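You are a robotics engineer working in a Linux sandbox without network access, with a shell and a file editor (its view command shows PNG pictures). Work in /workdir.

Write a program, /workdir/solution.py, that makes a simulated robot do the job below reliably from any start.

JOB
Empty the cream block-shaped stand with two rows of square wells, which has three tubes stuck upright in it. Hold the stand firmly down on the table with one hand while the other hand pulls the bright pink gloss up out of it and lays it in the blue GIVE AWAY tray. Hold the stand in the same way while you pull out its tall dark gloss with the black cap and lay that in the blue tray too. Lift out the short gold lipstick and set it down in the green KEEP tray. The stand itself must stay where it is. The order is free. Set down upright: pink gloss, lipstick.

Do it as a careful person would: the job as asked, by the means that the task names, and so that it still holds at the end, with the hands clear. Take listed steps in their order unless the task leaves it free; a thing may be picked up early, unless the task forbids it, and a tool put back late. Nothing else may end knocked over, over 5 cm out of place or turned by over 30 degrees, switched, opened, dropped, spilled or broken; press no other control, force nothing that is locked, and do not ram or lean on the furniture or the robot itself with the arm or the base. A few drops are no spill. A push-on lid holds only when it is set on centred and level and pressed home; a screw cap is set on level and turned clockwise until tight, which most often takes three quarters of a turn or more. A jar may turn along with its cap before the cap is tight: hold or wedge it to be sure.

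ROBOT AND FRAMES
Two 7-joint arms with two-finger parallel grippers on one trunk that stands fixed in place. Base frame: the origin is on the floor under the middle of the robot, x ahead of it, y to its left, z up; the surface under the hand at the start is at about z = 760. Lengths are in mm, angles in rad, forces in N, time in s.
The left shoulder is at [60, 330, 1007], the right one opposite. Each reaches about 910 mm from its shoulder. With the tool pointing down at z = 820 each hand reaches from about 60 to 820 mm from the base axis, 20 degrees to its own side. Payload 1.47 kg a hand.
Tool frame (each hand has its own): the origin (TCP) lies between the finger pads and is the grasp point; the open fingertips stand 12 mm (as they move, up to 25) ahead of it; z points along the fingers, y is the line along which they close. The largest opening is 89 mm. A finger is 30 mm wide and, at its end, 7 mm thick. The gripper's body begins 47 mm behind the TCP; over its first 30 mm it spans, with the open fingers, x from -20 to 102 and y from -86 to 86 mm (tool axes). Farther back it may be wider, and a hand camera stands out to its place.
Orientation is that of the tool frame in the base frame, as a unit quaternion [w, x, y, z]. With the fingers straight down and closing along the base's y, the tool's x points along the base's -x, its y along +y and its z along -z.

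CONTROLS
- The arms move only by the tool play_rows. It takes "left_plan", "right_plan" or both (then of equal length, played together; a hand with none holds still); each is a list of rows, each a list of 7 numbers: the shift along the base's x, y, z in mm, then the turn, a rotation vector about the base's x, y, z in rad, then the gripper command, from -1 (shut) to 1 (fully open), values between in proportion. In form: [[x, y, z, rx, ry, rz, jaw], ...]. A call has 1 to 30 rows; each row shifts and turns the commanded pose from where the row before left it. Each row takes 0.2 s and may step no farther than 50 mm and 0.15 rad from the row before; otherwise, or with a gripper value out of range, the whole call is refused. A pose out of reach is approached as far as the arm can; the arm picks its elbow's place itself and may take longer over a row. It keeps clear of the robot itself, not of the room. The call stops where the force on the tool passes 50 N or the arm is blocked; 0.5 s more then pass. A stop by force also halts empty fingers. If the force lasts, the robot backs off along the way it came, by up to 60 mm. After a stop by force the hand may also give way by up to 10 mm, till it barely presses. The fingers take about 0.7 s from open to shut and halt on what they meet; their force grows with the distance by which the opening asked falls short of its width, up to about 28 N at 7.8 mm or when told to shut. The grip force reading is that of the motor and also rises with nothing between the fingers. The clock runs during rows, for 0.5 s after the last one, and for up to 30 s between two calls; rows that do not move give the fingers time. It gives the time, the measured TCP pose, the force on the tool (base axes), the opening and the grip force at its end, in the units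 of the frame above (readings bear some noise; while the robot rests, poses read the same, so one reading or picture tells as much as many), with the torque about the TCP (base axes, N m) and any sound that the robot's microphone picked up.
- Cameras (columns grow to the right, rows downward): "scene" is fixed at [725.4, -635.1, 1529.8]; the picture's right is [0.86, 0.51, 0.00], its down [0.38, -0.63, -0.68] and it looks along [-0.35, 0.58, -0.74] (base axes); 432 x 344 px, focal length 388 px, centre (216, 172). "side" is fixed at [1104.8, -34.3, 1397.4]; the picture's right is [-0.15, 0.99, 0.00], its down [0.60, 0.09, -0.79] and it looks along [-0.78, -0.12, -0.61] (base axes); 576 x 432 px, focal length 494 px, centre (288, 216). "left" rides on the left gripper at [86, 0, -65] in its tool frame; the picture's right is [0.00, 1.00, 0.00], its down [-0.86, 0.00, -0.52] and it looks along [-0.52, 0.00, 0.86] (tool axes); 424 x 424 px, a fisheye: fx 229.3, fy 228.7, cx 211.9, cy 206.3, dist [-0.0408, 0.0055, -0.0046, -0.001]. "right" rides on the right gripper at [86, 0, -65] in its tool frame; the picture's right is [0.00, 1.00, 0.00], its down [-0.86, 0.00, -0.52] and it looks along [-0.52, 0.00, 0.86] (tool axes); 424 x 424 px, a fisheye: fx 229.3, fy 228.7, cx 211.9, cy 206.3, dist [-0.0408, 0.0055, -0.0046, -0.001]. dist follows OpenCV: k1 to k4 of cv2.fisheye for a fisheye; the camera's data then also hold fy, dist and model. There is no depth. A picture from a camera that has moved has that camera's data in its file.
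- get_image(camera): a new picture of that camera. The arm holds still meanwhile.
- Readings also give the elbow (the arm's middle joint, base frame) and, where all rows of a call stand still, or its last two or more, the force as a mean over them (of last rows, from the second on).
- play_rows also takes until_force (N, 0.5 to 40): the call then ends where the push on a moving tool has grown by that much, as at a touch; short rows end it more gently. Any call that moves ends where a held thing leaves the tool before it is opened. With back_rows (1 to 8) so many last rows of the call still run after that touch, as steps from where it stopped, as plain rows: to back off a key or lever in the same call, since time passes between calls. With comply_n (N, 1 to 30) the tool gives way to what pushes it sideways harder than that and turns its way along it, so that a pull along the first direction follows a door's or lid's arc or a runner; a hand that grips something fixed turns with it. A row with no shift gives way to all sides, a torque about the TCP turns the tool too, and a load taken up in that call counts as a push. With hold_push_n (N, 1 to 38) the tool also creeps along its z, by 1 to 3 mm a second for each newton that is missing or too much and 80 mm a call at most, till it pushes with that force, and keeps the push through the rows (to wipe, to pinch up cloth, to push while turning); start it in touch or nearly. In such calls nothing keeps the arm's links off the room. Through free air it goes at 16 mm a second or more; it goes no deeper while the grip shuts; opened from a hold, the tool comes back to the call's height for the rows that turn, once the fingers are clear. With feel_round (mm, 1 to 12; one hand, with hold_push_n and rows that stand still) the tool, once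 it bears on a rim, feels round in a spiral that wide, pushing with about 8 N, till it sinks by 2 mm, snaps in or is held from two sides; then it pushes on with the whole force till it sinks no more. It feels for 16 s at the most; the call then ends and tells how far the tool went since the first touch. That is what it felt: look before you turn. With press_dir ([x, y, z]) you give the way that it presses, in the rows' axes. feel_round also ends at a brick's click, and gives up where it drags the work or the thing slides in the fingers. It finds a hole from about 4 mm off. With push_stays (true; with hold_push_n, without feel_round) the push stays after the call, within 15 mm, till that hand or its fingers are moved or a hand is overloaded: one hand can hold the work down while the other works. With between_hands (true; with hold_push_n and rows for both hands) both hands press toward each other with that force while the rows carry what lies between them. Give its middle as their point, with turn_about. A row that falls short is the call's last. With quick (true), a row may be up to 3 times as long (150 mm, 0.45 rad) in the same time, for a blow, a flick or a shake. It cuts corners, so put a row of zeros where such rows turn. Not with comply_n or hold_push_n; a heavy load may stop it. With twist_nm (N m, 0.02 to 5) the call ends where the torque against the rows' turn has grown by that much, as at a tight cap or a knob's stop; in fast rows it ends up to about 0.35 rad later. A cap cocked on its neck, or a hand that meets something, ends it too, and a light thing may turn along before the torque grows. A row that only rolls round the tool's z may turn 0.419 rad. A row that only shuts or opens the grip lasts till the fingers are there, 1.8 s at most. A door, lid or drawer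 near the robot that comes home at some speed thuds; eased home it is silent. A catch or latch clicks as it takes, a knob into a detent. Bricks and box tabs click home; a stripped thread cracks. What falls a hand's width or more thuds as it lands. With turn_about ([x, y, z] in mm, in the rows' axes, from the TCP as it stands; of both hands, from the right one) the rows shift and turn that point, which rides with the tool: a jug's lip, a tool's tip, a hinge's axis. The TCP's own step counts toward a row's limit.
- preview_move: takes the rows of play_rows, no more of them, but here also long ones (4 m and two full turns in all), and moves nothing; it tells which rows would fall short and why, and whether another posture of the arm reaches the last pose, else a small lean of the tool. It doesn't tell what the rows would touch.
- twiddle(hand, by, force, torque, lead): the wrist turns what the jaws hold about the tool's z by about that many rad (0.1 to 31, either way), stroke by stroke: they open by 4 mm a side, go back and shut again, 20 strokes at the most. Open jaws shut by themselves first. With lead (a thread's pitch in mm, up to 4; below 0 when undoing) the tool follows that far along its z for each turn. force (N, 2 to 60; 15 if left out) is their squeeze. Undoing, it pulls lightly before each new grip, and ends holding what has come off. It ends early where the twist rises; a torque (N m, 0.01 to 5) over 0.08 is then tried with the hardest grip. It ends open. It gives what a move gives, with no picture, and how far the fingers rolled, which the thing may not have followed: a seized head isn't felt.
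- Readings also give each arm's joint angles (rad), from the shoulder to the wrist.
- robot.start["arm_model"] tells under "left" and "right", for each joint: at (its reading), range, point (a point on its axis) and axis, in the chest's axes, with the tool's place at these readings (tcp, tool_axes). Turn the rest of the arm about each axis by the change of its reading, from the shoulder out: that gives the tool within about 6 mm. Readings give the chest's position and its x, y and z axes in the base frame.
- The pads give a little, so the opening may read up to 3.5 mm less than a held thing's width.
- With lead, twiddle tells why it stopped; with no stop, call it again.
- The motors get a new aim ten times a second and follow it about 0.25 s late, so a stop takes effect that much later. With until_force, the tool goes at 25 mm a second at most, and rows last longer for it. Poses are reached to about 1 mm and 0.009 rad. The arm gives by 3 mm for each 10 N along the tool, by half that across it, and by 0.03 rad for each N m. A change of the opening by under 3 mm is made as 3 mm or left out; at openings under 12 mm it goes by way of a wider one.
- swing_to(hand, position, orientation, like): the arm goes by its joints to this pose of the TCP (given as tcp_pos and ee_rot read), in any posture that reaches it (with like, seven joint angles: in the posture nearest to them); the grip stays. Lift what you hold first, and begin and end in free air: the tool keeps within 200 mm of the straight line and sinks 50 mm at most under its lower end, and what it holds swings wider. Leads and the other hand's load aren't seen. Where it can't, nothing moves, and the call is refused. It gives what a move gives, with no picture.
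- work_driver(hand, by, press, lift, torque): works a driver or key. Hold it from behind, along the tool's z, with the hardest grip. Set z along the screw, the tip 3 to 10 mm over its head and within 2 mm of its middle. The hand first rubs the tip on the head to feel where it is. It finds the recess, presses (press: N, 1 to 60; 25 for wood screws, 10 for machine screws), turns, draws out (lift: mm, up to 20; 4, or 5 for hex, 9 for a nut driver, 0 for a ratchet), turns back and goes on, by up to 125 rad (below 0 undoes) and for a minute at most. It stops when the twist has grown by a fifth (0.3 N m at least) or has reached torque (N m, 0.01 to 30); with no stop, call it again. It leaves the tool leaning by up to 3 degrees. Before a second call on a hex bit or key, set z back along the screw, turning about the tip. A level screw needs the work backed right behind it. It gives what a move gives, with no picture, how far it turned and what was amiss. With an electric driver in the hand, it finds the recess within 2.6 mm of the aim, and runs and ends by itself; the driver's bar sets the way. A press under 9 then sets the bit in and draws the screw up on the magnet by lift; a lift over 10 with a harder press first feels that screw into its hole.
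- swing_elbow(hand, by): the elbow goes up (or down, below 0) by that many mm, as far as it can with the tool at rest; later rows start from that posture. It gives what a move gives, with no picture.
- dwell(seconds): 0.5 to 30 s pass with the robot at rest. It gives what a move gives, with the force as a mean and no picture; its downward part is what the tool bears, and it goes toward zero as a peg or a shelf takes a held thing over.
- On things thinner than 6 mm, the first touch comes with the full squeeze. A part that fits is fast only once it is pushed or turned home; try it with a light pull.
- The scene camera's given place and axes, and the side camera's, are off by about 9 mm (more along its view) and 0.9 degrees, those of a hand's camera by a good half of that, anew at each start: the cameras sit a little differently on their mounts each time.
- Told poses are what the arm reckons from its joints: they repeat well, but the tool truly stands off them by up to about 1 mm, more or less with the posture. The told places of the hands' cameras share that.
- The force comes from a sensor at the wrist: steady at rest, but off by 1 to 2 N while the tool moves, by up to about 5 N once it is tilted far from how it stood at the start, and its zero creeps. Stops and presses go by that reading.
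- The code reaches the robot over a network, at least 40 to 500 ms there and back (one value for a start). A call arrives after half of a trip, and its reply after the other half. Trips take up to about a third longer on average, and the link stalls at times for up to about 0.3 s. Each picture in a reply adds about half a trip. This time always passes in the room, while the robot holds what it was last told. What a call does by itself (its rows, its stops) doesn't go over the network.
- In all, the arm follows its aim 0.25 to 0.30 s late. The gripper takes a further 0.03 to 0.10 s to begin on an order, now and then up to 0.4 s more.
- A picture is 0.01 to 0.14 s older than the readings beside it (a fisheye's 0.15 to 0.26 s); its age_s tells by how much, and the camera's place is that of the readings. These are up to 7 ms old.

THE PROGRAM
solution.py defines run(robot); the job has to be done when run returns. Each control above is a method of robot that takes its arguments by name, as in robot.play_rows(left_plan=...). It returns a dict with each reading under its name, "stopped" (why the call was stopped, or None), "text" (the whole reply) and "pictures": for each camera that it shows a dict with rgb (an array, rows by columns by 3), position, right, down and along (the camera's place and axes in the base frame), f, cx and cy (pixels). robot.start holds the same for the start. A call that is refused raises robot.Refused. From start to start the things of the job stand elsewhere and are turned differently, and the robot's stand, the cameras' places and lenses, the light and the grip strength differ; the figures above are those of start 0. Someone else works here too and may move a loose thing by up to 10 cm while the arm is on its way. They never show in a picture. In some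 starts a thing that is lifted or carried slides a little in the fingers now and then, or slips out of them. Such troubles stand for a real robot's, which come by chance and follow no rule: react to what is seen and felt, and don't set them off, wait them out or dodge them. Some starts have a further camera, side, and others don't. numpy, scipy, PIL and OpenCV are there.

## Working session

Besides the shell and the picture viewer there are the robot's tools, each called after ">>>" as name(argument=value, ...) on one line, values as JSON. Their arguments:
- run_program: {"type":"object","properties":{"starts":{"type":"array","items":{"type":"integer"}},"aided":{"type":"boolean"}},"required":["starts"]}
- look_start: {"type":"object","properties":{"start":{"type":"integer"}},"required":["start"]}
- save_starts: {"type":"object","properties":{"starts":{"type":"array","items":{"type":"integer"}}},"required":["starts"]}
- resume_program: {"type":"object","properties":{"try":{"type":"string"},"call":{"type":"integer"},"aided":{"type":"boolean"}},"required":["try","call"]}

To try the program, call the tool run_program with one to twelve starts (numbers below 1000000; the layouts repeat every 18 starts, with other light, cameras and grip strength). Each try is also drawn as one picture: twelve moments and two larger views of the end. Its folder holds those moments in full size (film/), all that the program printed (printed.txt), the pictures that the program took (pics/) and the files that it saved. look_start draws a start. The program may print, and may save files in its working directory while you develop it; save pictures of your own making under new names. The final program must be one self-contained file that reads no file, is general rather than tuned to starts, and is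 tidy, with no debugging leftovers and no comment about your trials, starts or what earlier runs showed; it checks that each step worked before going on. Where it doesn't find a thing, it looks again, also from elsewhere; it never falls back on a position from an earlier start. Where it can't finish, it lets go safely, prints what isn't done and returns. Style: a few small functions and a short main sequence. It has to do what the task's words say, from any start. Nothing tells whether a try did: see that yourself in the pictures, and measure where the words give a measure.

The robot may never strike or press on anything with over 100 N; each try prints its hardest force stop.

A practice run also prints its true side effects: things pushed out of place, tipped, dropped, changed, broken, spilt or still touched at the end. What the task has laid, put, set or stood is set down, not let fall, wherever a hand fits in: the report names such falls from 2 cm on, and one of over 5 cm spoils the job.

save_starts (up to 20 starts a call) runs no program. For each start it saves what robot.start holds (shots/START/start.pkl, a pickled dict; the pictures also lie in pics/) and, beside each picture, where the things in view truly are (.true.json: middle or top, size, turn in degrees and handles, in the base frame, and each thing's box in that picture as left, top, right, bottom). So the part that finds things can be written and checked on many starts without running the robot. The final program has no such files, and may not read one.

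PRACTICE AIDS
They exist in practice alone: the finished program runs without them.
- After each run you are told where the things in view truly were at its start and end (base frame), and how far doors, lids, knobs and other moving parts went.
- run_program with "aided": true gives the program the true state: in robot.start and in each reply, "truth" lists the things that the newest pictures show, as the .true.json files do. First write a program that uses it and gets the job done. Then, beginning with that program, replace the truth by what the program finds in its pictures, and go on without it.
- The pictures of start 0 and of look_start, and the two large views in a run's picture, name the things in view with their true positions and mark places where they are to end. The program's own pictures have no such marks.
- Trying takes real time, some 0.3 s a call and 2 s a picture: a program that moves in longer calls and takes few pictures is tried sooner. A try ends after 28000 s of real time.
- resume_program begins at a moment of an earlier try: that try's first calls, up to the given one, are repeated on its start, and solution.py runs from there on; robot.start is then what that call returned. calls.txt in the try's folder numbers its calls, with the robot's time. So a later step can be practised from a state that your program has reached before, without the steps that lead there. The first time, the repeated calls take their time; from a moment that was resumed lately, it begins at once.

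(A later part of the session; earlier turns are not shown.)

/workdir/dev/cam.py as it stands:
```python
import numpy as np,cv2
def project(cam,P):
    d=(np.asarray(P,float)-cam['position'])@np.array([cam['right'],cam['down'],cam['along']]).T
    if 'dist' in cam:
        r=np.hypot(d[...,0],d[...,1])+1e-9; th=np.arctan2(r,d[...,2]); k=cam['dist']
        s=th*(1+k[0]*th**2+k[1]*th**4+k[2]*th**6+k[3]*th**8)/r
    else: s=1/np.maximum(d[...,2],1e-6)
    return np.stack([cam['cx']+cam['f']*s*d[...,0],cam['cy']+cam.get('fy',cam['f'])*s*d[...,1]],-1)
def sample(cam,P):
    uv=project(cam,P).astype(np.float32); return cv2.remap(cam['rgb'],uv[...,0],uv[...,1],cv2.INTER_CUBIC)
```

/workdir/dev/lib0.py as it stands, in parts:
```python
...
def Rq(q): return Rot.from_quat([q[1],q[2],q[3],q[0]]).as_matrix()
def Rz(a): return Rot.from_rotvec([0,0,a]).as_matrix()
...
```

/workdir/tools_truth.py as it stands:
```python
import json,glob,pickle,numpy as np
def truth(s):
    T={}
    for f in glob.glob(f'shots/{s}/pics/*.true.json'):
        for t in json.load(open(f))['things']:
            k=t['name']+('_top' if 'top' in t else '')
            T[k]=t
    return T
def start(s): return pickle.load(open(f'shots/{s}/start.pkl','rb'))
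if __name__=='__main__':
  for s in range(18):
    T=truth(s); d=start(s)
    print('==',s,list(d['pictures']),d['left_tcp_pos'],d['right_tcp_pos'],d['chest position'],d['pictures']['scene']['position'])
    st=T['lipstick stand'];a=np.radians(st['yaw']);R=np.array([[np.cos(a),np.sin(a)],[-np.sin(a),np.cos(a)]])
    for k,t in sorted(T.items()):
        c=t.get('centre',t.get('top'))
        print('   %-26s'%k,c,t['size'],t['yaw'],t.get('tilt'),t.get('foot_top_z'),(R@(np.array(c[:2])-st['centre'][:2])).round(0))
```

View /workdir/v/a.png

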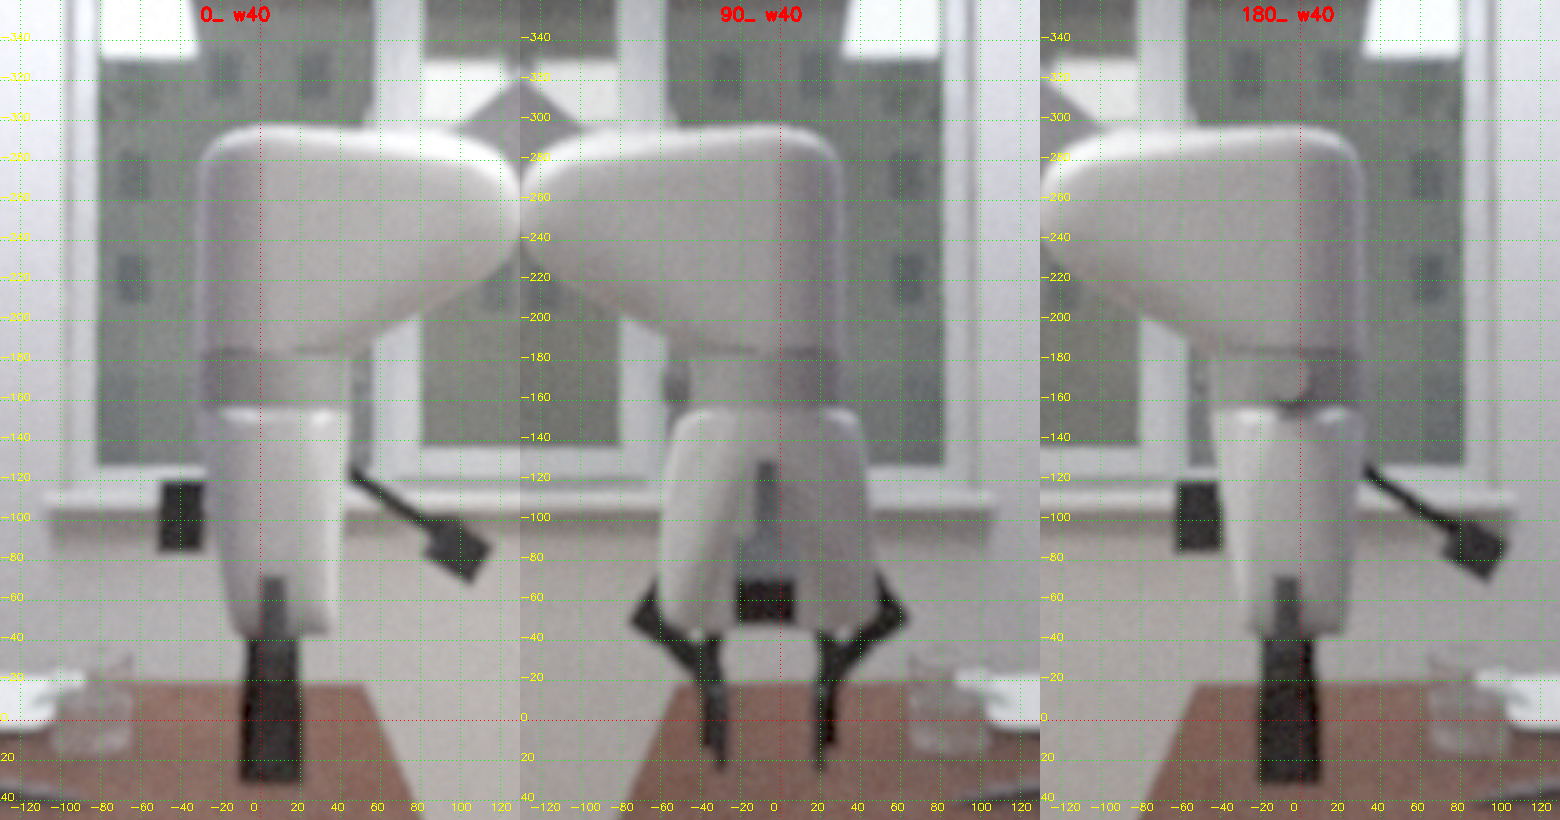

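>>> save_starts(starts=[18,19,20,21,22,23,24,25,26,27,28,29,30,31,32,33,34,35,36,37])

```text
shots/18: start.pkl, pics/000_scene.true.json, pics/000_right.true.json, pics/000_left.true.json, pics/000_side.true.json
shots/19: start.pkl, pics/000_scene.true.json, pics/000_right.true.json, pics/000_left.true.json, pics/000_side.true.json
shots/20: start.pkl, pics/000_scene.true.json, pics/000_right.true.json, pics/000_left.true.json, pics/000_side.true.json
shots/21: start.pkl, pics/000_scene.true.json, pics/000_right.true.json, pics/000_left.true.json, pics/000_side.true.json
shots/22: start.pkl, pics/000_scene.true.json, pics/000_right.true.json, pics/000_left.true.json, pics/000_side.true.json
shots/23: start.pkl, pics/000_scene.true.json, pics/000_right.true.json, pics/000_left.true.json, pics/000_side.true.json
shots/24: start.pkl, pics/000_scene.true.json, pics/000_right.true.json, pics/000_left.true.json, pics/000_side.true.json
shots/25: start.pkl, pics/000_scene.true.json, pics/000_right.true.json, pics/000_left.true.json, pics/000_side.true.json
shots/26: start.pkl, pics/000_scene.true.json, pics/000_right.true.json, pics/000_left.true.json, pics/000_side.true.json
shots/27: start.pkl, pics/000_scene.true.json, pics/000_right.true.json, pics/000_left.true.json, pics/000_side.true.json
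shots/28: start.pkl, pics/000_scene.true.json, pics/000_right.true.json, pics/000_left.true.json, pics/000_side.true.json
shots/29: start.pkl, pics/000_scene.true.json, pics/000_right.true.json, pics/000_left.true.json, pics/000_side.true.json
shots/30: start.pkl, pics/000_scene.true.json, pics/000_right.true.json, pics/000_left.true.json, pics/000_side.true.json
shots/31: start.pkl, pics/000_scene.true.json, pics/000_right.true.json, pics/000_left.true.json, pics/000_side.true.json
shots/32: start.pkl, pics/000_scene.true.json, pics/000_right.true.json, pics/000_left.true.json, pics/000_side.true.json
shots/33: start.pkl, pics/000_scene.true.json, pics/000_right.true.json, pics/000_left.true.json, pics/000_side.true.json
shots/34: start.pkl, pics/000_scene.true.json, pics/000_right.true.json, pics/000_left.true.json, pics/000_side.true.json
shots/35: start.pkl, pics/000_scene.true.json, pics/000_right.true.json, pics/000_left.true.json, pics/000_side.true.json
shots/36: start.pkl, pics/000_scene.true.json, pics/000_right.true.json, pics/000_left.true.json, pics/000_side.true.json
shots/37: start.pkl, pics/000_scene.true.json, pics/000_right.true.json, pics/000_left.true.json, pics/000_side.true.json
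```

>>> save_starts(starts=[38,39,40,41,42,43,44,45,46,47,48,49,50,51,52,53,54,55,56,57])

```text
shots/38: start.pkl, pics/000_scene.true.json, pics/000_right.true.json, pics/000_left.true.json, pics/000_side.true.json
shots/39: start.pkl, pics/000_scene.true.json, pics/000_right.true.json, pics/000_left.true.json, pics/000_side.true.json
shots/40: start.pkl, pics/000_scene.true.json, pics/000_right.true.json, pics/000_left.true.json, pics/000_side.true.json
shots/41: start.pkl, pics/000_scene.true.json, pics/000_right.true.json, pics/000_left.true.json, pics/000_side.true.json
shots/42: start.pkl, pics/000_scene.true.json, pics/000_right.true.json, pics/000_left.true.json, pics/000_side.true.json
shots/43: start.pkl, pics/000_scene.true.json, pics/000_right.true.json, pics/000_left.true.json, pics/000_side.true.json
shots/44: start.pkl, pics/000_scene.true.json, pics/000_right.true.json, pics/000_left.true.json, pics/000_side.true.json
shots/45: start.pkl, pics/000_scene.true.json, pics/000_right.true.json, pics/000_left.true.json, pics/000_side.true.json
shots/46: start.pkl, pics/000_scene.true.json, pics/000_right.true.json, pics/000_left.true.json, pics/000_side.true.json
shots/47: start.pkl, pics/000_scene.true.json, pics/000_right.true.json, pics/000_left.true.json, pics/000_side.true.json
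shots/48: start.pkl, pics/000_scene.true.json, pics/000_right.true.json, pics/000_left.true.json, pics/000_side.true.json
shots/49: start.pkl, pics/000_scene.true.json, pics/000_right.true.json, pics/000_left.true.json, pics/000_side.true.json
shots/50: start.pkl, pics/000_scene.true.json, pics/000_right.true.json, pics/000_left.true.json, pics/000_side.true.json
shots/51: start.pkl, pics/000_scene.true.json, pics/000_right.true.json, pics/000_left.true.json, pics/000_side.true.json
shots/52: start.pkl, pics/000_scene.true.json, pics/000_right.true.json, pics/000_left.true.json, pics/000_side.true.json
shots/53: start.pkl, pics/000_scene.true.json, pics/000_right.true.json, pics/000_left.true.json, pics/000_side.true.json
shots/54: start.pkl, pics/000_scene.true.json, pics/000_right.true.json, pics/000_left.true.json, pics/000_side.true.json
shots/55: start.pkl, pics/000_scene.true.json, pics/000_right.true.json, pics/000_left.true.json, pics/000_side.true.json
shots/56: start.pkl, pics/000_scene.true.json, pics/000_right.true.json, pics/000_left.true.json, pics/000_side.true.json
shots/57: start.pkl, pics/000_scene.true.json, pics/000_right.true.json, pics/000_left.true.json, pics/000_side.true.json
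```

```bash
cd /workdir; cat > dev/c1.py <<'E'
import sys; sys.path[:0]=['dev','.']
from cam import *; from lib0 import *; from tools_truth import *
for s in range(58):
    d=start(s); T=truth(s); o=''
    for h in ('left','right'):
        c=d['pictures'][h]; R=Rq(d[h+'_ee_rot']); o+=' %s %s f%.0f %s'%((R.T@(c['position']-d[h+'_tcp_pos'])).round(0),(R.T@c['along']).round(2),c['f'],c['rgb'].shape[0]) if h=='left' else ' %s'%(R.T@(c['position']-d[h+'_tcp_pos'])).round(0)
    st=T.get('lipstick stand',{})
    print(s,len(d['pictures']),o,st.get('centre'),st.get('yaw'),T.get('give away tray_top',{}).get('top'),T.get('keep tray_top',{}).get('top'))
E
python3 dev/c1.py
```

```text
0 4  [ 87.   0. -65.] [-0.52 -0.    0.86] f229 424 [ 86.   0. -64.] [388.0, -16.0, 778.0] -73.0 [443.0, -289.0, 764.0] [665.0, -120.0, 764.0]
1 4  [ 87.  -0. -65.] [-0.52  0.    0.86] f229 424 [ 87.   0. -65.] [436.0, -15.0, 778.0] -103.0 [447.0, -281.0, 764.0] [665.0, -70.0, 764.0]
2 4  [ 86.  -1. -65.] [-0.52  0.    0.86] f229 424 [ 87.  -0. -65.] [565.0, -148.0, 778.0] -119.0 [471.0, -380.0, 764.0] [715.0, -70.0, 764.0]
3 4  [ 87.  -0. -65.] [-0.52 -0.    0.86] f229 424 [ 87.   0. -65.] [454.0, -116.0, 778.0] -14.0 [460.0, -289.0, 764.0] [615.0, -70.0, 764.0]
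4 4  [ 86.   1. -65.] [-0.52  0.    0.86] f229 424 [ 86.   0. -64.] [525.0, 80.0, 778.0] -64.0 [495.0, -250.0, 764.0] [665.0, -20.0, 764.0]
5 4  [ 87.  -0. -66.] [-0.52 -0.    0.86] f229 424 [ 87.   0. -64.] [655.0, 122.0, 778.0] 120.0 [469.0, -224.0, 764.0] [715.0, -70.0, 764.0]
6 4  [ 86.   1. -66.] [-0.52 -0.    0.86] f229 424 [ 86.   0. -64.] [614.0, 147.0, 778.0] 154.0 [493.0, -278.0, 764.0] [715.0, -20.0, 764.0]
7 4  [ 86.   1. -65.] [-0.52  0.    0.86] f229 424 [ 85.   0. -65.] [644.0, 176.0, 778.0] 115.0 [522.0, -215.0, 764.0] [665.0, -70.0, 764.0]
8 4  [ 86.   0. -65.] [-0.52 -0.    0.86] f229 424 [ 84.   0. -61.] [400.0, 151.0, 778.0] 118.0 [459.0, -334.0, 764.0] [551.0, 14.0, 764.0]
9 4  [ 87.   0. -65.] [-0.52  0.    0.86] f229 424 [ 86.   1. -65.] [418.0, 226.0, 778.0] 67.0 [482.0, -308.0, 764.0] [602.0, 17.0, 764.0]
10 4  [ 85.  -0. -65.] [-0.52 -0.    0.86] f229 424 [ 86.  -1. -64.] [520.0, -76.0, 778.0] 100.0 [398.0, -223.0, 764.0] [665.0, -120.0, 764.0]
11 4  [ 86.  -0. -65.] [-0.52 -0.    0.86] f229 424 [ 87.  -0. -65.] [531.0, 309.0, 778.0] 31.0 [424.0, -236.0, 764.0] [598.0, -5.0, 764.0]
12 4  [ 87.  -0. -65.] [-0.52  0.    0.86] f229 424 [ 86.   0. -65.] [416.0, 220.0, 778.0] 8.0 [507.0, -238.0, 764.0] [615.0, -20.0, 764.0]
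13 4  [ 86.   0. -65.] [-0.52 -0.    0.86] f229 424 [ 86.  -0. -64.] [408.0, -133.0, 778.0] -84.0 [491.0, -322.0, 764.0] [615.0, -70.0, 764.0]
14 4  [ 87.   0. -65.] [-0.52 -0.    0.86] f229 424 [ 86.   1. -64.] [680.0, 107.0, 778.0] -60.0 [549.0, -149.0, 764.0] [715.0, -120.0, 764.0]
15 4  [ 86.  -0. -66.] [-0.52 -0.    0.86] f229 424 [ 87.  -1. -65.] [491.0, -8.0, 778.0] 163.0 [416.0, -226.0, 764.0] [665.0, -70.0, 764.0]
16 4  [ 87.   0. -65.] [-0.52  0.    0.86] f229 424 [ 88.   1. -64.] [484.0, 149.0, 778.0] -129.0 [422.0, -136.0, 764.0] [665.0, -70.0, 764.0]
17 4  [ 86.  -1. -65.] [-0.52  0.    0.86] f229 424 [ 87.  -0. -64.] [400.0, 22.0, 778.0] -125.0 [386.0, -296.0, 764.0] [615.0, -120.0, 764.0]
18 4  [ 87.  -1. -65.] [-0.52 -0.    0.86] f229 424 [ 87.   0. -64.] [388.0, -16.0, 778.0] -73.0 [443.0, -289.0, 764.0] [665.0, -120.0, 764.0]
19 4  [ 87.  -1. -65.] [-0.52  0.    0.86] f229 424 [ 87.  -0. -64.] [436.0, -15.0, 778.0] -103.0 [447.0, -281.0, 764.0] [665.0, -70.0, 764.0]
20 4  [ 87.   0. -65.] [-0.52  0.    0.86] f229 424 [ 86.   1. -65.] [565.0, -148.0, 778.0] -119.0 [471.0, -380.0, 764.0] [715.0, -70.0, 764.0]
21 4  [ 86.  -1. -66.] [-0.52  0.    0.86] f229 424 [ 86.   0. -64.] [454.0, -116.0, 778.0] -14.0 [460.0, -289.0, 764.0] [615.0, -70.0, 764.0]
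22 4  [ 86.   0. -65.] [-0.52 -0.    0.86] f229 424 [ 86.  -0. -64.] [525.0, 80.0, 778.0] -64.0 [495.0, -250.0, 764.0] [665.0, -20.0, 764.0]
23 4  [ 87.   0. -65.] [-0.52 -0.    0.86] f229 424 [ 86.   1. -64.] [655.0, 122.0, 778.0] 120.0 [469.0, -224.0, 764.0] [715.0, -70.0, 764.0]
24 4  [ 87.   0. -65.] [-0.52 -0.    0.86] f229 424 [ 87.   1. -65.] [614.0, 147.0, 778.0] 154.0 [493.0, -278.0, 764.0] [715.0, -20.0, 764.0]
25 4  [ 87.   0. -65.] [-0.52  0.    0.86] f229 424 [ 86.   0. -64.] [644.0, 176.0, 778.0] 115.0 [522.0, -215.0, 764.0] [665.0, -70.0, 764.0]
26 4  [ 86.  -1. -65.] [-0.52 -0.    0.86] f229 424 [ 87.  -1. -65.] [400.0, 151.0, 778.0] 118.0 [459.0, -334.0, 764.0] [551.0, 14.0, 764.0]
27 4  [ 87.  -1. -65.] [-0.52  0.    0.86] f229 424 [ 87.   0. -64.] [418.0, 226.0, 778.0] 67.0 [482.0, -308.0, 764.0] [602.0, 17.0, 764.0]
28 4  [ 87.   0. -65.] [-0.52  0.    0.86] f229 424 [ 86.   0. -64.] [520.0, -76.0, 778.0] 100.0 [398.0, -223.0, 764.0] [665.0, -120.0, 764.0]
29 4  [ 86.   0. -65.] [-0.52 -0.    0.86] f229 424 [ 86.  -1. -64.] [531.0, 309.0, 778.0] 31.0 [424.0, -236.0, 764.0] [598.0, -5.0, 764.0]
30 4  [ 86.   1. -66.] [-0.52  0.    0.86] f229 424 [ 86.   1. -64.] [416.0, 220.0, 778.0] 8.0 [507.0, -238.0, 764.0] [615.0, -20.0, 764.0]
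31 4  [ 85.  -0. -65.] [-0.52  0.    0.86] f229 424 [ 86.  -0. -64.] [408.0, -133.0, 778.0] -84.0 [491.0, -322.0, 764.0] [615.0, -70.0, 764.0]
32 4  [ 86.  -0. -65.] [-0.52 -0.    0.86] f229 424 [ 87.   0. -64.] [680.0, 107.0, 778.0] -60.0 [549.0, -149.0, 764.0] [715.0, -120.0, 764.0]
33 4  [ 86.  -1. -65.] [-0.52 -0.    0.86] f229 424 [ 87.  -0. -64.] [491.0, -8.0, 778.0] 163.0 [416.0, -226.0, 764.0] [665.0, -70.0, 764.0]
34 4  [ 87.  -0. -65.] [-0.52  0.    0.86] f229 424 [ 87.   1. -64.] [484.0, 149.0, 778.0] -129.0 [422.0, -136.0, 764.0] [665.0, -70.0, 764.0]
35 4  [ 86.   0. -66.] [-0.52 -0.    0.86] f229 424 [ 86.  -1. -65.] [400.0, 22.0, 778.0] -125.0 [386.0, -296.0, 764.0] [615.0, -120.0, 764.0]
36 4  [ 87.   0. -65.] [-0.52 -0.    0.86] f229 424 [ 86.   1. -65.] [388.0, -16.0, 778.0] -73.0 [443.0, -289.0, 764.0] [665.0, -120.0, 764.0]
37 4  [ 87.   0. -65.] [-0.52 -0.    0.86] f229 424 [ 86.   0. -65.] [436.0, -15.0, 778.0] -103.0 [447.0, -281.0, 764.0] [665.0, -70.0, 764.0]
38 4  [ 86.  -0. -65.] [-0.52 -0.    0.86] f229 424 [ 87.  -0. -65.] [565.0, -148.0, 778.0] -119.0 [471.0, -380.0, 764.0] [715.0, -70.0, 764.0]
39 4  [ 86.   0. -65.] [-0.52  0.    0.86] f229 424 [ 88.   0. -63.] [454.0, -116.0, 778.0] -14.0 [460.0, -289.0, 764.0] [615.0, -70.0, 764.0]
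40 4  [ 87.  -0. -65.] [-0.52  0.    0.86] f229 424 [ 87.   1. -64.] [525.0, 80.0, 778.0] -64.0 [495.0, -250.0, 764.0] [665.0, -20.0, 764.0]
41 4  [ 87.   0. -65.] [-0.52  0.    0.86] f229 424 [ 86.   0. -64.] [655.0, 122.0, 778.0] 120.0 [469.0, -224.0, 764.0] [715.0, -70.0, 764.0]
42 4  [ 86.  -1. -65.] [-0.52  0.    0.86] f229 424 [ 87.  -1. -65.] [614.0, 147.0, 778.0] 154.0 [493.0, -278.0, 764.0] [715.0, -20.0, 764.0]
43 4  [ 86.  -1. -66.] [-0.52 -0.    0.86] f229 424 [ 87.   0. -65.] [644.0, 176.0, 778.0] 115.0 [522.0, -215.0, 764.0] [665.0, -70.0, 764.0]
44 4  [ 86.  -0. -65.] [-0.52 -0.    0.86] f229 424 [ 87.  -0. -65.] [400.0, 151.0, 778.0] 118.0 [459.0, -334.0, 764.0] [551.0, 14.0, 764.0]
45 4  [ 86.   0. -65.] [-0.52 -0.    0.86] f229 424 [ 86.  -0. -64.] [418.0, 226.0, 778.0] 66.0 [482.0, -308.0, 764.0] [602.0, 17.0, 764.0]
46 4  [ 86.  -1. -65.] [-0.52  0.    0.86] f229 424 [ 86.  -1. -64.] [520.0, -76.0, 778.0] 100.0 [398.0, -223.0, 764.0] [665.0, -120.0, 764.0]
47 4  [ 86.   1. -65.] [-0.52  0.    0.86] f229 424 [ 86.   0. -64.] [531.0, 309.0, 778.0] 31.0 [424.0, -236.0, 764.0] [598.0, -5.0, 764.0]
48 4  [ 86.  -0. -65.] [-0.52  0.    0.86] f229 424 [ 87.  -0. -65.] [416.0, 220.0, 778.0] 8.0 [507.0, -238.0, 764.0] [615.0, -20.0, 764.0]
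49 4  [ 87.   1. -65.] [-0.52 -0.    0.86] f229 424 [ 86.   0. -65.] [408.0, -133.0, 778.0] -84.0 [491.0, -322.0, 764.0] [615.0, -70.0, 764.0]
50 4  [ 86.  -1. -65.] [-0.52  0.    0.86] f229 424 [ 87.  -0. -64.] [680.0, 107.0, 778.0] -60.0 [549.0, -149.0, 764.0] [715.0, -120.0, 764.0]
51 4  [ 87.  -0. -65.] [-0.52 -0.    0.86] f229 424 [ 87.   0. -64.] [491.0, -8.0, 778.0] 163.0 [416.0, -226.0, 764.0] [665.0, -70.0, 764.0]
52 4  [ 86.  -0. -65.] [-0.52 -0.    0.86] f229 424 [ 87.  -0. -65.] [484.0, 149.0, 778.0] -129.0 [422.0, -136.0, 764.0] [665.0, -70.0, 764.0]
53 4  [ 86.   0. -65.] [-0.52  0.    0.86] f229 424 [ 86.   0. -65.] [400.0, 22.0, 778.0] -125.0 [386.0, -296.0, 764.0] [615.0, -120.0, 764.0]
54 4  [ 87.   1. -65.] [-0.52 -0.    0.86] f229 424 [ 86.   0. -64.] [388.0, -16.0, 778.0] -73.0 [443.0, -289.0, 764.0] [665.0, -120.0, 764.0]
55 4  [ 86.  -1. -65.] [-0.52 -0.    0.86] f229 424 [ 88.  -0. -64.] [436.0, -15.0, 778.0] -103.0 [447.0, -281.0, 764.0] [665.0, -70.0, 764.0]
56 4  [ 87.   0. -65.] [-0.52  0.    0.86] f229 424 [ 87.   1. -64.] [565.0, -148.0, 778.0] -119.0 [471.0, -380.0, 764.0] [715.0, -70.0, 764.0]
57 4  [ 86.   0. -65.] [-0.52 -0.    0.86] f229 424 [ 86.   0. -65.] [454.0, -116.0, 778.0] -14.0 [460.0, -289.0, 764.0] [615.0, -70.0, 764.0]
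```

```bash
cd /workdir; cat > dev/v1.py <<'E'
import sys,time; sys.path[:0]=['dev','.']
from cam import *; from lib0 import *; from tools_truth import *
from scipy.ndimage import gaussian_filter as gf
RES=2.
def view(cam,z):
    x,y=np.meshgrid(np.arange(250,900,RES),np.arange(-520,520,RES))
    return sample(cam,np.stack([x,y,0*x+z],-1)).astype(np.float32),x,y
def local(n,a):
    g=(np.arange(n)-(n-1)/2)*RES; x,y=np.meshgrid(g,g); return x*np.cos(a)+y*np.sin(a),-x*np.sin(a)+y*np.cos(a)
def ridge(f): return gf(f,.7)-gf(f,2.5)
def stand_t(a):
    u,v=local(99,a); box=(abs(u)<85.5)&(abs(v)<29.5)
    d=np.minimum(abs((u+14)%28-14),abs((v+14)%28-14))
    return ridge((box*(.5+.5*np.clip(2.5-d,0,2)/2)).astype(np.float32))
TS=[(a,stand_t(a)) for a in np.radians(np.arange(0,180,4))]
def ncc(f,t,mask):
    num=cv2.filter2D(f,-1,t*mask,borderType=cv2.BORDER_CONSTANT); e=cv2.filter2D(f*f,-1,mask,borderType=cv2.BORDER_CONSTANT)
    return num/np.sqrt((np.maximum(e,0)+1e-3*mask.sum())*(t*t*mask).sum())
MS=[((abs(local(99,a)[0])<92)&(abs(local(99,a)[1])<36)).astype(np.float32) for a,_ in TS]
for s in range(0,58):
    d=start(s); T=truth(s); st=T['lipstick stand']; o=''
    for c,cam in d['pictures'].items():
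        t0=time.time()
        im,x,y=view(cam,796); f=ridge(np.sqrt(im[...,1]+im[...,2]+10)/5)
        M=np.stack([ncc(f,t,m) for (a,t),m in zip(TS,MS)]); k,i,j=np.unravel_index(M.argmax(),M.shape)
        far=np.hypot(x-st['centre'][0],y-st['centre'][1])>110
        e=np.hypot(x[i,j]-st['centre'][0],y[i,j]-st['centre'][1]); ea=(np.degrees(TS[k][0])-st['yaw']+90)%180-90
        o+=' | %s %.2f/%.2f e%4.0f a%3.0f'%(c[:2],M.max(),M.max(0)[far].max(),e,ea)
    print(s,o,'%.1f'%(time.time()-t0))
E
python3 dev/v1.py
```

```text
0  | sc 0.69/0.50 e  28 a  1 | ri 0.51/0.50 e   3 a  1 | le 0.78/0.43 e   4 a  1 | si 0.53/0.53 e 253 a 37 0.5
1  | sc 0.58/0.50 e  16 a -1 | ri 0.63/0.42 e   9 a -1 | le 0.69/0.46 e   6 a -1 | si 0.58/0.58 e 289 a-29 0.5
2  | sc 0.63/0.54 e   7 a -1 | ri 0.51/0.42 e  11 a -1 | le 0.62/0.49 e   7 a -1 | si 0.52/0.47 e  15 a -1 0.5
3  | sc 0.56/0.47 e  44 a -2 | ri 0.52/0.52 e 149 a 30 | le 0.56/0.41 e   3 a -2 | si 0.59/0.57 e   8 a -2 0.5
4  | sc 0.68/0.50 e  23 a  0 | ri 0.59/0.41 e  10 a  0 | le 0.54/0.41 e   4 a  0 | si 0.67/0.44 e  25 a  0 0.5
5  | sc 0.51/0.51 e 216 a-32 | ri 0.49/0.49 e 373 a -4 | le 0.49/0.43 e  40 a -0 | si 0.71/0.48 e   6 a -0 0.5
6  | sc 0.53/0.45 e  18 a -2 | ri 0.43/0.43 e 466 a 22 | le 0.61/0.41 e   4 a -2 | si 0.56/0.45 e  36 a -2 0.5
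7  | sc 0.47/0.47 e 367 a-27 | ri 0.52/0.42 e  20 a  1 | le 0.47/0.40 e  39 a  1 | si 0.59/0.48 e  33 a  1 0.5
8  | sc 0.56/0.53 e  11 a  2 | ri 0.48/0.39 e  21 a -2 | le 0.58/0.44 e   4 a  2 | si 0.57/0.47 e   4 a  2 0.5
9  | sc 0.50/0.48 e  63 a  1 | ri 0.62/0.46 e  12 a  1 | le 0.51/0.51 e 524 a 69 | si 0.60/0.49 e   6 a  1 0.5
10  | sc 0.62/0.47 e  18 a  0 | ri 0.53/0.53 e 179 a-12 | le 0.52/0.50 e   4 a  0 | si 0.70/0.47 e   7 a  0 0.5
11  | sc 0.61/0.46 e  17 a  1 | ri 0.48/0.48 e 544 a 13 | le 0.54/0.43 e  11 a  1 | si 0.71/0.48 e  11 a  1 0.5
12  | sc 0.55/0.50 e  14 a  0 | ri 0.51/0.45 e   0 a  0 | le 0.82/0.49 e   2 a  0 | si 0.59/0.48 e   6 a  0 0.5
13  | sc 0.66/0.48 e   4 a  0 | ri 0.62/0.42 e   6 a  0 | le 0.70/0.46 e   6 a  0 | si 0.63/0.49 e  13 a  0 0.6
14  | sc 0.58/0.47 e  12 a  0 | ri 0.40/0.40 e 354 a-84 | le 0.54/0.54 e 277 a -8 | si 0.75/0.50 e   4 a  0 0.5
15  | sc 0.73/0.49 e   9 a  1 | ri 0.67/0.43 e   6 a  1 | le 0.62/0.46 e   7 a  1 | si 0.57/0.57 e 236 a-87 0.5
16  | sc 0.65/0.46 e  11 a  1 | ri 0.65/0.44 e  12 a  1 | le 0.50/0.45 e   4 a  1 | si 0.64/0.50 e  26 a  1 0.5
17  | sc 0.63/0.49 e  14 a  1 | ri 0.55/0.55 e 330 a  9 | le 0.50/0.50 e 334 a  9 | si 0.55/0.50 e  31 a  1 0.5
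18  | sc 0.59/0.52 e   7 a  1 | ri 0.53/0.53 e 269 a 37 | le 0.76/0.43 e   6 a  1 | si 0.67/0.48 e   6 a  1 0.5
19  | sc 0.65/0.47 e  16 a -1 | ri 0.63/0.44 e  12 a -1 | le 0.64/0.41 e   8 a -1 | si 0.55/0.55 e 247 a-29 0.5
20  | sc 0.56/0.49 e  14 a -1 | ri 0.61/0.42 e   4 a -1 | le 0.66/0.38 e   1 a -1 | si 0.67/0.52 e   4 a -1 0.5
21  | sc 0.57/0.51 e   0 a  2 | ri 0.57/0.40 e   8 a -2 | le 0.51/0.51 e 150 a 30 | si 0.57/0.57 e 138 a 30 0.5
22  | sc 0.60/0.55 e  19 a  0 | ri 0.62/0.41 e  11 a  0 | le 0.54/0.39 e   9 a  0 | si 0.69/0.48 e   3 a  0 0.5
23  | sc 0.72/0.49 e  11 a -0 | ri 0.54/0.54 e 376 a -4 | le 0.49/0.49 e 374 a -4 | si 0.61/0.49 e   7 a -0 0.5
24  | sc 0.49/0.43 e  36 a  2 | ri 0.53/0.53 e 474 a 22 | le 0.43/0.43 e 576 a-14 | si 0.60/0.53 e  35 a -2 0.5
25  | sc 0.63/0.52 e   7 a  1 | ri 0.51/0.51 e 414 a-35 | le 0.47/0.40 e   4 a  1 | si 0.66/0.45 e  12 a  1 0.6
26  | sc 0.63/0.60 e  24 a -2 | ri 0.49/0.49 e 227 a-38 | le 0.54/0.53 e  22 a -2 | si 0.62/0.45 e  12 a  2 0.5
27  | sc 0.54/0.54 e 265 a 45 | ri 0.46/0.46 e 507 a 69 | le 0.50/0.41 e  27 a  1 | si 0.57/0.53 e  28 a  1 0.5
28  | sc 0.64/0.47 e  13 a  0 | ri 0.60/0.41 e   6 a  0 | le 0.66/0.42 e   9 a  0 | si 0.65/0.48 e   6 a  0 0.5
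29  | sc 0.64/0.46 e  25 a  1 | ri 0.56/0.56 e 579 a 13 | le 0.44/0.44 e 654 a-75 | si 0.56/0.55 e  13 a  1 0.5
30  | sc 0.59/0.48 e  21 a  0 | ri 0.58/0.45 e  12 a  0 | le 0.77/0.47 e   4 a  0 | si 0.74/0.46 e  16 a  0 0.5
31  | sc 0.68/0.51 e  17 a  0 | ri 0.64/0.43 e   9 a  0 | le 0.65/0.39 e   9 a  0 | si 0.70/0.51 e   4 a  0 0.5
32  | sc 0.51/0.51 e 267 a -8 | ri 0.41/0.41 e 271 a -8 | le 0.53/0.45 e   6 a  0 | si 0.71/0.54 e  12 a  0 0.5
33  | sc 0.59/0.48 e  11 a  1 | ri 0.57/0.44 e   1 a  1 | le 0.68/0.45 e   5 a  1 | si 0.67/0.52 e   6 a  1 0.5
34  | sc 0.58/0.49 e  12 a  1 | ri 0.78/0.45 e  12 a  1 | le 0.54/0.44 e   2 a  1 | si 0.63/0.46 e   4 a  1 0.5
35  | sc 0.54/0.54 e 290 a  9 | ri 0.61/0.47 e   6 a  1 | le 0.57/0.40 e   4 a  1 | si 0.57/0.47 e   6 a  1 0.6
36  | sc 0.54/0.53 e  18 a  1 | ri 0.62/0.43 e   7 a  1 | le 0.55/0.55 e 262 a 37 | si 0.63/0.47 e   6 a  1 0.5
37  | sc 0.60/0.53 e  10 a -1 | ri 0.60/0.42 e  12 a -1 | le 0.53/0.53 e 286 a-29 | si 0.68/0.50 e   4 a -1 0.5
38  | sc 0.47/0.47 e 125 a 31 | ri 0.53/0.53 e 238 a 39 | le 0.58/0.42 e   6 a -1 | si 0.49/0.46 e   2 a -1 0.5
39  | sc 0.53/0.53 e 134 a 30 | ri 0.56/0.44 e  10 a -2 | le 0.53/0.44 e   7 a -2 | si 0.52/0.52 e 204 a 30 0.5
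40  | sc 0.59/0.48 e   7 a  0 | ri 0.60/0.42 e   8 a  0 | le 0.53/0.38 e   2 a  0 | si 0.76/0.44 e   5 a  0 0.5
41  | sc 0.54/0.50 e   7 a -0 | ri 0.48/0.45 e  52 a -0 | le 0.53/0.45 e   4 a -0 | si 0.59/0.48 e  62 a -0 0.5
42  | sc 0.51/0.46 e  35 a -2 | ri 0.46/0.46 e 463 a 22 | le 0.43/0.43 e 412 a 22 | si 0.48/0.48 e 497 a-82 0.5
43  | sc 0.51/0.51 e 424 a-35 | ri 0.45/0.41 e   7 a  1 | le 0.52/0.43 e   4 a  1 | si 0.60/0.48 e  31 a  1 0.5
44  | sc 0.52/0.52 e 231 a-38 | ri 0.40/0.40 e 290 a-82 | le 0.62/0.38 e   4 a -2 | si 0.58/0.58 e 190 a-38 0.5
45  | sc 0.52/0.49 e   6 a  2 | ri 0.58/0.50 e   4 a  2 | le 0.56/0.44 e   3 a  2 | si 0.57/0.49 e  23 a  2 0.5
46  | sc 0.65/0.47 e   7 a  0 | ri 0.62/0.40 e  12 a  0 | le 0.63/0.40 e   6 a  0 | si 0.63/0.49 e  26 a  0 0.5
47  | sc 0.54/0.46 e  11 a  1 | ri 0.45/0.44 e  24 a  1 | le 0.57/0.44 e   1 a  1 | si 0.60/0.60 e 552 a 13 0.5
48  | sc 0.57/0.57 e 431 a-24 | ri 0.49/0.49 e 330 a 80 | le 0.83/0.49 e   3 a  0 | si 0.64/0.46 e  12 a  0 0.5
49  | sc 0.67/0.48 e  12 a  0 | ri 0.49/0.48 e   1 a  0 | le 0.62/0.48 e   4 a  0 | si 0.61/0.49 e   6 a  0 0.5
50  | sc 0.55/0.55 e 271 a -8 | ri 0.41/0.41 e 221 a-80 | le 0.53/0.47 e   3 a  0 | si 0.72/0.49 e  16 a  0 0.5
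51  | sc 0.63/0.45 e   9 a  1 | ri 0.51/0.51 e 234 a-87 | le 0.66/0.43 e   9 a  1 | si 0.68/0.50 e   1 a  1 0.5
52  | sc 0.57/0.49 e   8 a  1 | ri 0.62/0.41 e  14 a  1 | le 0.60/0.44 e   4 a  1 | si 0.60/0.50 e  39 a  1 0.5
53  | sc 0.52/0.50 e  13 a  1 | ri 0.52/0.41 e  10 a  1 | le 0.77/0.47 e   4 a  1 | si 0.56/0.56 e 310 a  9 0.5
54  | sc 0.60/0.52 e  26 a  1 | ri 0.63/0.48 e   6 a  1 | le 0.75/0.47 e   4 a  1 | si 0.55/0.47 e  28 a  1 0.5
55  | sc 0.49/0.49 e 273 a 15 | ri 0.65/0.41 e  21 a -1 | le 0.62/0.41 e   1 a -1 | si 0.64/0.48 e  10 a -1 0.5
56  | sc 0.57/0.51 e  19 a  3 | ri 0.65/0.42 e   8 a -1 | le 0.70/0.44 e   5 a -1 | si 0.62/0.45 e   5 a -1 0.5
57  | sc 0.54/0.54 e 150 a 30 | ri 0.52/0.40 e  22 a -2 | le 0.59/0.47 e   4 a -2 | si 0.56/0.47 e   4 a -2 0.5
```

```bash
cd /workdir; cat > dev/v2.py <<'E'
import sys,time; sys.path[:0]=['dev','.']
from cam import *; from lib0 import *; from tools_truth import *
from scipy.ndimage import gaussian_filter as gf
RES=2.
def view(cam,z):
    x,y=np.meshgrid(np.arange(250,900,RES),np.arange(-520,520,RES))
    return sample(cam,np.stack([x,y,0*x+z],-1)).astype(np.float32),x,y
def local(n,a):
    g=(np.arange(n)-(n-1)/2)*RES; x,y=np.meshgrid(g,g); return x*np.cos(a)+y*np.sin(a),-x*np.sin(a)+y*np.cos(a)
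def shifted(f,d): return cv2.warpAffine(f,np.array([[1,0,d[0]/RES],[0,1,d[1]/RES]]),f.shape[::-1],borderMode=cv2.BORDER_REPLICATE)
def ridge(f,a,w=6):
    d=w*np.array([np.cos(a),np.sin(a)]); return np.tanh((f-np.maximum(shifted(f,d),shifted(f,-d)))/.15)
def score(f,a):
    u,v=local(99,a)
    k1=((abs(u)<86)&(abs(abs(v)-14)<9))*np.clip(1.5-abs((u+14)%28-14),0,1); k2=((abs(u)<86)&(abs(v)<30)&(abs(u%28-14)<9))*np.clip(1.5-abs((v+14)%28-14),0,1)
    r=[cv2.filter2D(ridge(f,b),-1,(k/k.sum()).astype(np.float32)) for b,k in((a,k1),(a+np.pi/2,k2))]
    return .6*r[0]+.4*r[1]
A=np.radians(np.arange(0,180,3))
for s in range(0,58,2):
    d=start(s); T=truth(s); st=T['lipstick stand']; o=''
    for c,cam in d['pictures'].items():
        t0=time.time()
        im,x,y=view(cam,796); f=np.log(im[...,1]+im[...,2]+60)
        M=np.stack([score(f,a) for a in A]); k,i,j=np.unravel_index(M.argmax(),M.shape)
        far=np.hypot(x-st['centre'][0],y-st['centre'][1])>110
        e=np.hypot(x[i,j]-st['centre'][0],y[i,j]-st['centre'][1]); ea=(np.degrees(A[k])-st['yaw']+90)%180-90
        o+=' | %s %.2f/%.2f e%4.0f a%3.0f'%(c[:2],M.max(),M.max(0)[far].max(),e,ea)
    print(s,o,'%.1f'%(time.time()-t0))
E
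python3 dev/v2.py
```

```text
0  | sc 0.80/0.18 e  11 a  1 | ri 0.74/0.19 e   4 a  1 | le 0.91/0.22 e   4 a  1 | si 0.67/0.17 e  24 a  1 0.8
2  | sc 0.80/0.27 e   7 a -1 | ri 0.66/0.12 e  11 a -1 | le 0.86/0.18 e   7 a -1 | si 0.70/0.15 e  15 a  2 0.9
4  | sc 0.66/0.21 e  51 a  1 | ri 0.68/0.13 e  10 a  1 | le 0.74/0.18 e   4 a  1 | si 0.80/0.22 e   9 a  1 0.8
6  | sc 0.77/0.11 e  18 a -1 | ri 0.54/0.20 e  10 a -1 | le 0.75/0.19 e   2 a -1 | si 0.74/0.18 e   8 a -1 0.8
8  | sc 0.86/0.26 e  11 a -1 | ri 0.46/0.12 e  21 a -1 | le 0.49/0.24 e  30 a -1 | si 0.79/0.21 e   4 a -1 0.9
10  | sc 0.65/0.25 e  11 a  2 | ri 0.54/0.18 e  33 a -1 | le 0.77/0.23 e   4 a -1 | si 0.87/0.31 e   7 a -1 0.8
12  | sc 0.85/0.24 e  13 a  1 | ri 0.75/0.28 e   0 a -2 | le 0.88/0.23 e   2 a  1 | si 0.82/0.18 e   6 a  1 0.8
14  | sc 0.77/0.21 e  12 a  0 | ri 0.17/0.17 e 113 a  3 | le 0.63/0.18 e   7 a  0 | si 0.77/0.17 e   4 a  0 0.9
16  | sc 0.84/0.22 e  11 a  0 | ri 0.63/0.11 e  14 a  0 | le 0.85/0.28 e   4 a  0 | si 0.81/0.20 e   2 a  0 0.8
18  | sc 0.72/0.19 e   7 a  1 | ri 0.81/0.21 e   6 a  1 | le 0.85/0.20 e   6 a  1 | si 0.81/0.13 e   6 a  1 0.8
20  | sc 0.82/0.14 e  14 a -1 | ri 0.77/0.16 e   4 a -1 | le 0.82/0.21 e   1 a  2 | si 0.81/0.20 e   4 a -1 0.8
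22  | sc 0.83/0.25 e  17 a  1 | ri 0.83/0.15 e  11 a  1 | le 0.80/0.23 e   9 a  1 | si 0.73/0.18 e   3 a  1 0.8
24  | sc 0.41/0.14 e  25 a  2 | ri 0.66/0.25 e  40 a -1 | le 0.25/0.08 e  36 a -1 | si 0.89/0.32 e  15 a -1 0.8
26  | sc 0.57/0.14 e  22 a -1 | ri 0.68/0.24 e   7 a -1 | le 0.83/0.28 e   5 a -1 | si 0.81/0.27 e  12 a -1 0.8
28  | sc 0.81/0.29 e  13 a -1 | ri 0.75/0.17 e   6 a -1 | le 0.78/0.21 e   9 a -1 | si 0.67/0.28 e   6 a -1 0.8
30  | sc 0.86/0.23 e  20 a  1 | ri 0.80/0.30 e  12 a  1 | le 0.80/0.25 e   3 a  1 | si 0.78/0.18 e  16 a  1 0.8
32  | sc 0.71/0.17 e  23 a  0 | ri 0.24/0.13 e   8 a  3 | le 0.58/0.16 e   6 a  0 | si 0.84/0.22 e  12 a  0 0.8
34  | sc 0.78/0.35 e  27 a  0 | ri 0.65/0.18 e  12 a  0 | le 0.81/0.27 e   2 a  0 | si 0.80/0.24 e   4 a  0 0.8
36  | sc 0.73/0.20 e  18 a  1 | ri 0.76/0.19 e   7 a  1 | le 0.75/0.22 e   2 a  1 | si 0.70/0.10 e   6 a  1 0.8
38  | sc 0.77/0.21 e  32 a  2 | ri 0.68/0.16 e   5 a -1 | le 0.82/0.19 e   6 a -1 | si 0.70/0.20 e   2 a -1 0.9
40  | sc 0.73/0.22 e  23 a  1 | ri 0.83/0.17 e  10 a  1 | le 0.80/0.24 e   2 a  1 | si 0.87/0.22 e   5 a  1 0.8
42  | sc 0.81/0.29 e   8 a -1 | ri 0.38/0.15 e  32 a  2 | le 0.80/0.09 e   5 a -1 | si 0.71/0.29 e   5 a -1 0.8
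44  | sc 0.81/0.18 e  25 a -1 | ri 0.40/0.15 e  68 a -1 | le 0.80/0.28 e   4 a -1 | si 0.70/0.24 e   4 a -1 0.8
46  | sc 0.88/0.27 e   7 a  2 | ri 0.54/0.13 e  13 a -1 | le 0.71/0.19 e   6 a -1 | si 0.71/0.27 e   2 a -1 0.8
48  | sc 0.63/0.26 e  34 a -2 | ri 0.68/0.28 e   7 a  1 | le 0.88/0.24 e   3 a  1 | si 0.53/0.25 e  34 a  1 0.9
50  | sc 0.75/0.19 e   5 a  0 | ri 0.44/0.16 e   9 a  0 | le 0.75/0.15 e   3 a  0 | si 0.87/0.20 e  16 a  0 0.9
52  | sc 0.79/0.22 e   8 a  0 | ri 0.70/0.13 e  14 a  0 | le 0.83/0.27 e   4 a  0 | si 0.50/0.16 e  39 a  0 0.8
54  | sc 0.81/0.21 e  32 a  1 | ri 0.89/0.23 e   6 a  1 | le 0.78/0.15 e   4 a  1 | si 0.70/0.14 e   6 a  1 0.8
56  | sc 0.80/0.19 e  19 a  2 | ri 0.74/0.14 e   8 a -1 | le 0.80/0.19 e   5 a -1 | si 0.81/0.18 e   5 a -1 0.9
```

```bash
cd /workdir; cat > dev/v3.py <<'E'
import sys,time; sys.path[:0]=['dev','.']
from cam import *; from lib0 import *; from tools_truth import *
D={}
for s in range(0,58):
    d=start(s); T=truth(s)
    for c,cam in d['pictures'].items():
        x,y=np.meshgrid(np.arange(400,750,8.),np.arange(-350,350,8.))
        def col(P):
            v=sample(cam,P).reshape(-1,3).astype(float); v=v[v.sum(1)>30]
            return np.log(np.median(v,0)+8) if len(v) else np.full(3,np.nan)
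        tb=col(np.stack([x,y,0*x+760],-1))
        k='hand' if c in('left','right') else 'fixed'
        def ch(l): return [l[2]-l[0],l[1]-(l[0]+l[2])/2,l.mean()]
        D.setdefault((k,'table'),[]).append(ch(tb))
        off=np.array(T['keep tray_top']['top'])
        for n in('give away tray_top','keep tray_top'):
            t=T[n]; u,v=np.meshgrid(np.arange(-70,70,4.),np.arange(-42,42,4.)); P=np.stack([u,v,0*u+10],-1)@Rz(np.radians(t['yaw'])).T+t['top']
            l=col(P); D.setdefault((k,n),[]).append(ch(l-tb)); D.setdefault((k,n+' abs'),[]).append(ch(l))
for k,v in D.items(): print(k,'\n',np.nanpercentile(v,[0,3,10,50,90,97,100],axis=0).T)
E
python3 dev/v3.py; python3 - <<'E'
import sys; sys.path[:0]=['/workdir']
import os; os.chdir('/workdir')
from tools_truth import *
import cv2
sc=[]
for s in range(58):
    for c in ('left','right'):
        im=start(s)['pictures'][c]['rgb']; m=np.log(im[100:300,100:320].reshape(-1,3).mean(0)); sc.append((s,c,m[2]-m[0],m[1]-(m[0]+m[2])/2,m.mean(),cv2.Laplacian(im,cv2.CV_32F)[100:300,100:320].std()))
pick=[]
for k in (2,3,4,5):
    o=sorted(sc,key=lambda r:r[k]); pick+=[o[0],o[-1]]
ims=[cv2.putText(start(s)['pictures'][c]['rgb'][...,::-1].copy(),f'{s}{c}',(5,20),0,.6,(0,255,255)) for s,c,*_ in pick]
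cv2.imwrite('v/a.png',np.vstack([np.hstack(ims[0::2]),np.hstack(ims[1::2])]))
E
```

```text
('fixed', 'table') 
 [[-0.94 -0.77 -0.74 -0.6  -0.51 -0.49 -0.45]
 [-0.18 -0.16 -0.14 -0.13 -0.12 -0.11 -0.1 ]
 [ 3.89  4.09  4.15  4.31  4.41  4.47  4.5 ]]
('fixed', 'give away tray_top') 
 [[0.63 0.66 0.68 0.76 0.93 0.95 0.97]
 [0.09 0.09 0.1  0.11 0.12 0.13 0.14]
 [0.57 0.8  0.87 0.98 1.12 1.16 1.21]]
('fixed', 'give away tray_top abs') 
 [[-0.2   0.07  0.12  0.18  0.24  0.25  0.27]
 [-0.07 -0.04 -0.03 -0.02 -0.01 -0.    0.01]
 [ 4.94  5.07  5.18  5.28  5.38  5.42  5.49]]
('fixed', 'keep tray_top') 
 [[0.47 0.49 0.51 0.57 0.72 0.73 0.74]
 [0.15 0.17 0.18 0.21 0.23 0.24 0.24]
 [0.76 0.82 0.85 0.94 1.05 1.07 1.13]]
('fixed', 'keep tray_top abs') 
 [[-0.4  -0.09 -0.06 -0.01  0.04  0.06  0.07]
 [ 0.02  0.03  0.05  0.08  0.1   0.11  0.11]
 [ 4.96  5.04  5.1   5.24  5.39  5.44  5.49]]
('hand', 'table') 
 [[-0.83 -0.79 -0.77 -0.67 -0.57 -0.51 -0.41]
 [-0.17 -0.16 -0.15 -0.14 -0.13 -0.12 -0.1 ]
 [ 4.    4.05  4.12  4.23  4.38  4.46  4.49]]
('hand', 'give away tray_top') 
 [[ 0.19  0.74  0.76  0.86  0.95  0.96  0.97]
 [-0.04  0.11  0.11  0.12  0.13  0.14  0.17]
 [-0.71  0.91  0.95  1.08  1.2   1.25  1.27]]
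('hand', 'give away tray_top abs') 
 [[-0.41  0.06  0.11  0.18  0.24  0.27  0.34]
 [-0.17 -0.04 -0.03 -0.02 -0.    0.01  0.05]
 [ 3.71  5.13  5.19  5.31  5.45  5.51  5.56]]
('hand', 'keep tray_top') 
 [[ 0.08  0.56  0.58  0.68  0.73  0.75  0.77]
 [ 0.13  0.19  0.21  0.23  0.24  0.24  0.27]
 [-0.48  0.21  0.84  0.94  1.03  1.08  1.12]]
('hand', 'keep tray_top abs') 
 [[-0.41 -0.1  -0.07 -0.01  0.05  0.1   0.19]
 [-0.03  0.05  0.07  0.09  0.1   0.12  0.13]
 [ 3.81  4.5   5.01  5.19  5.32  5.36  5.49]]
```

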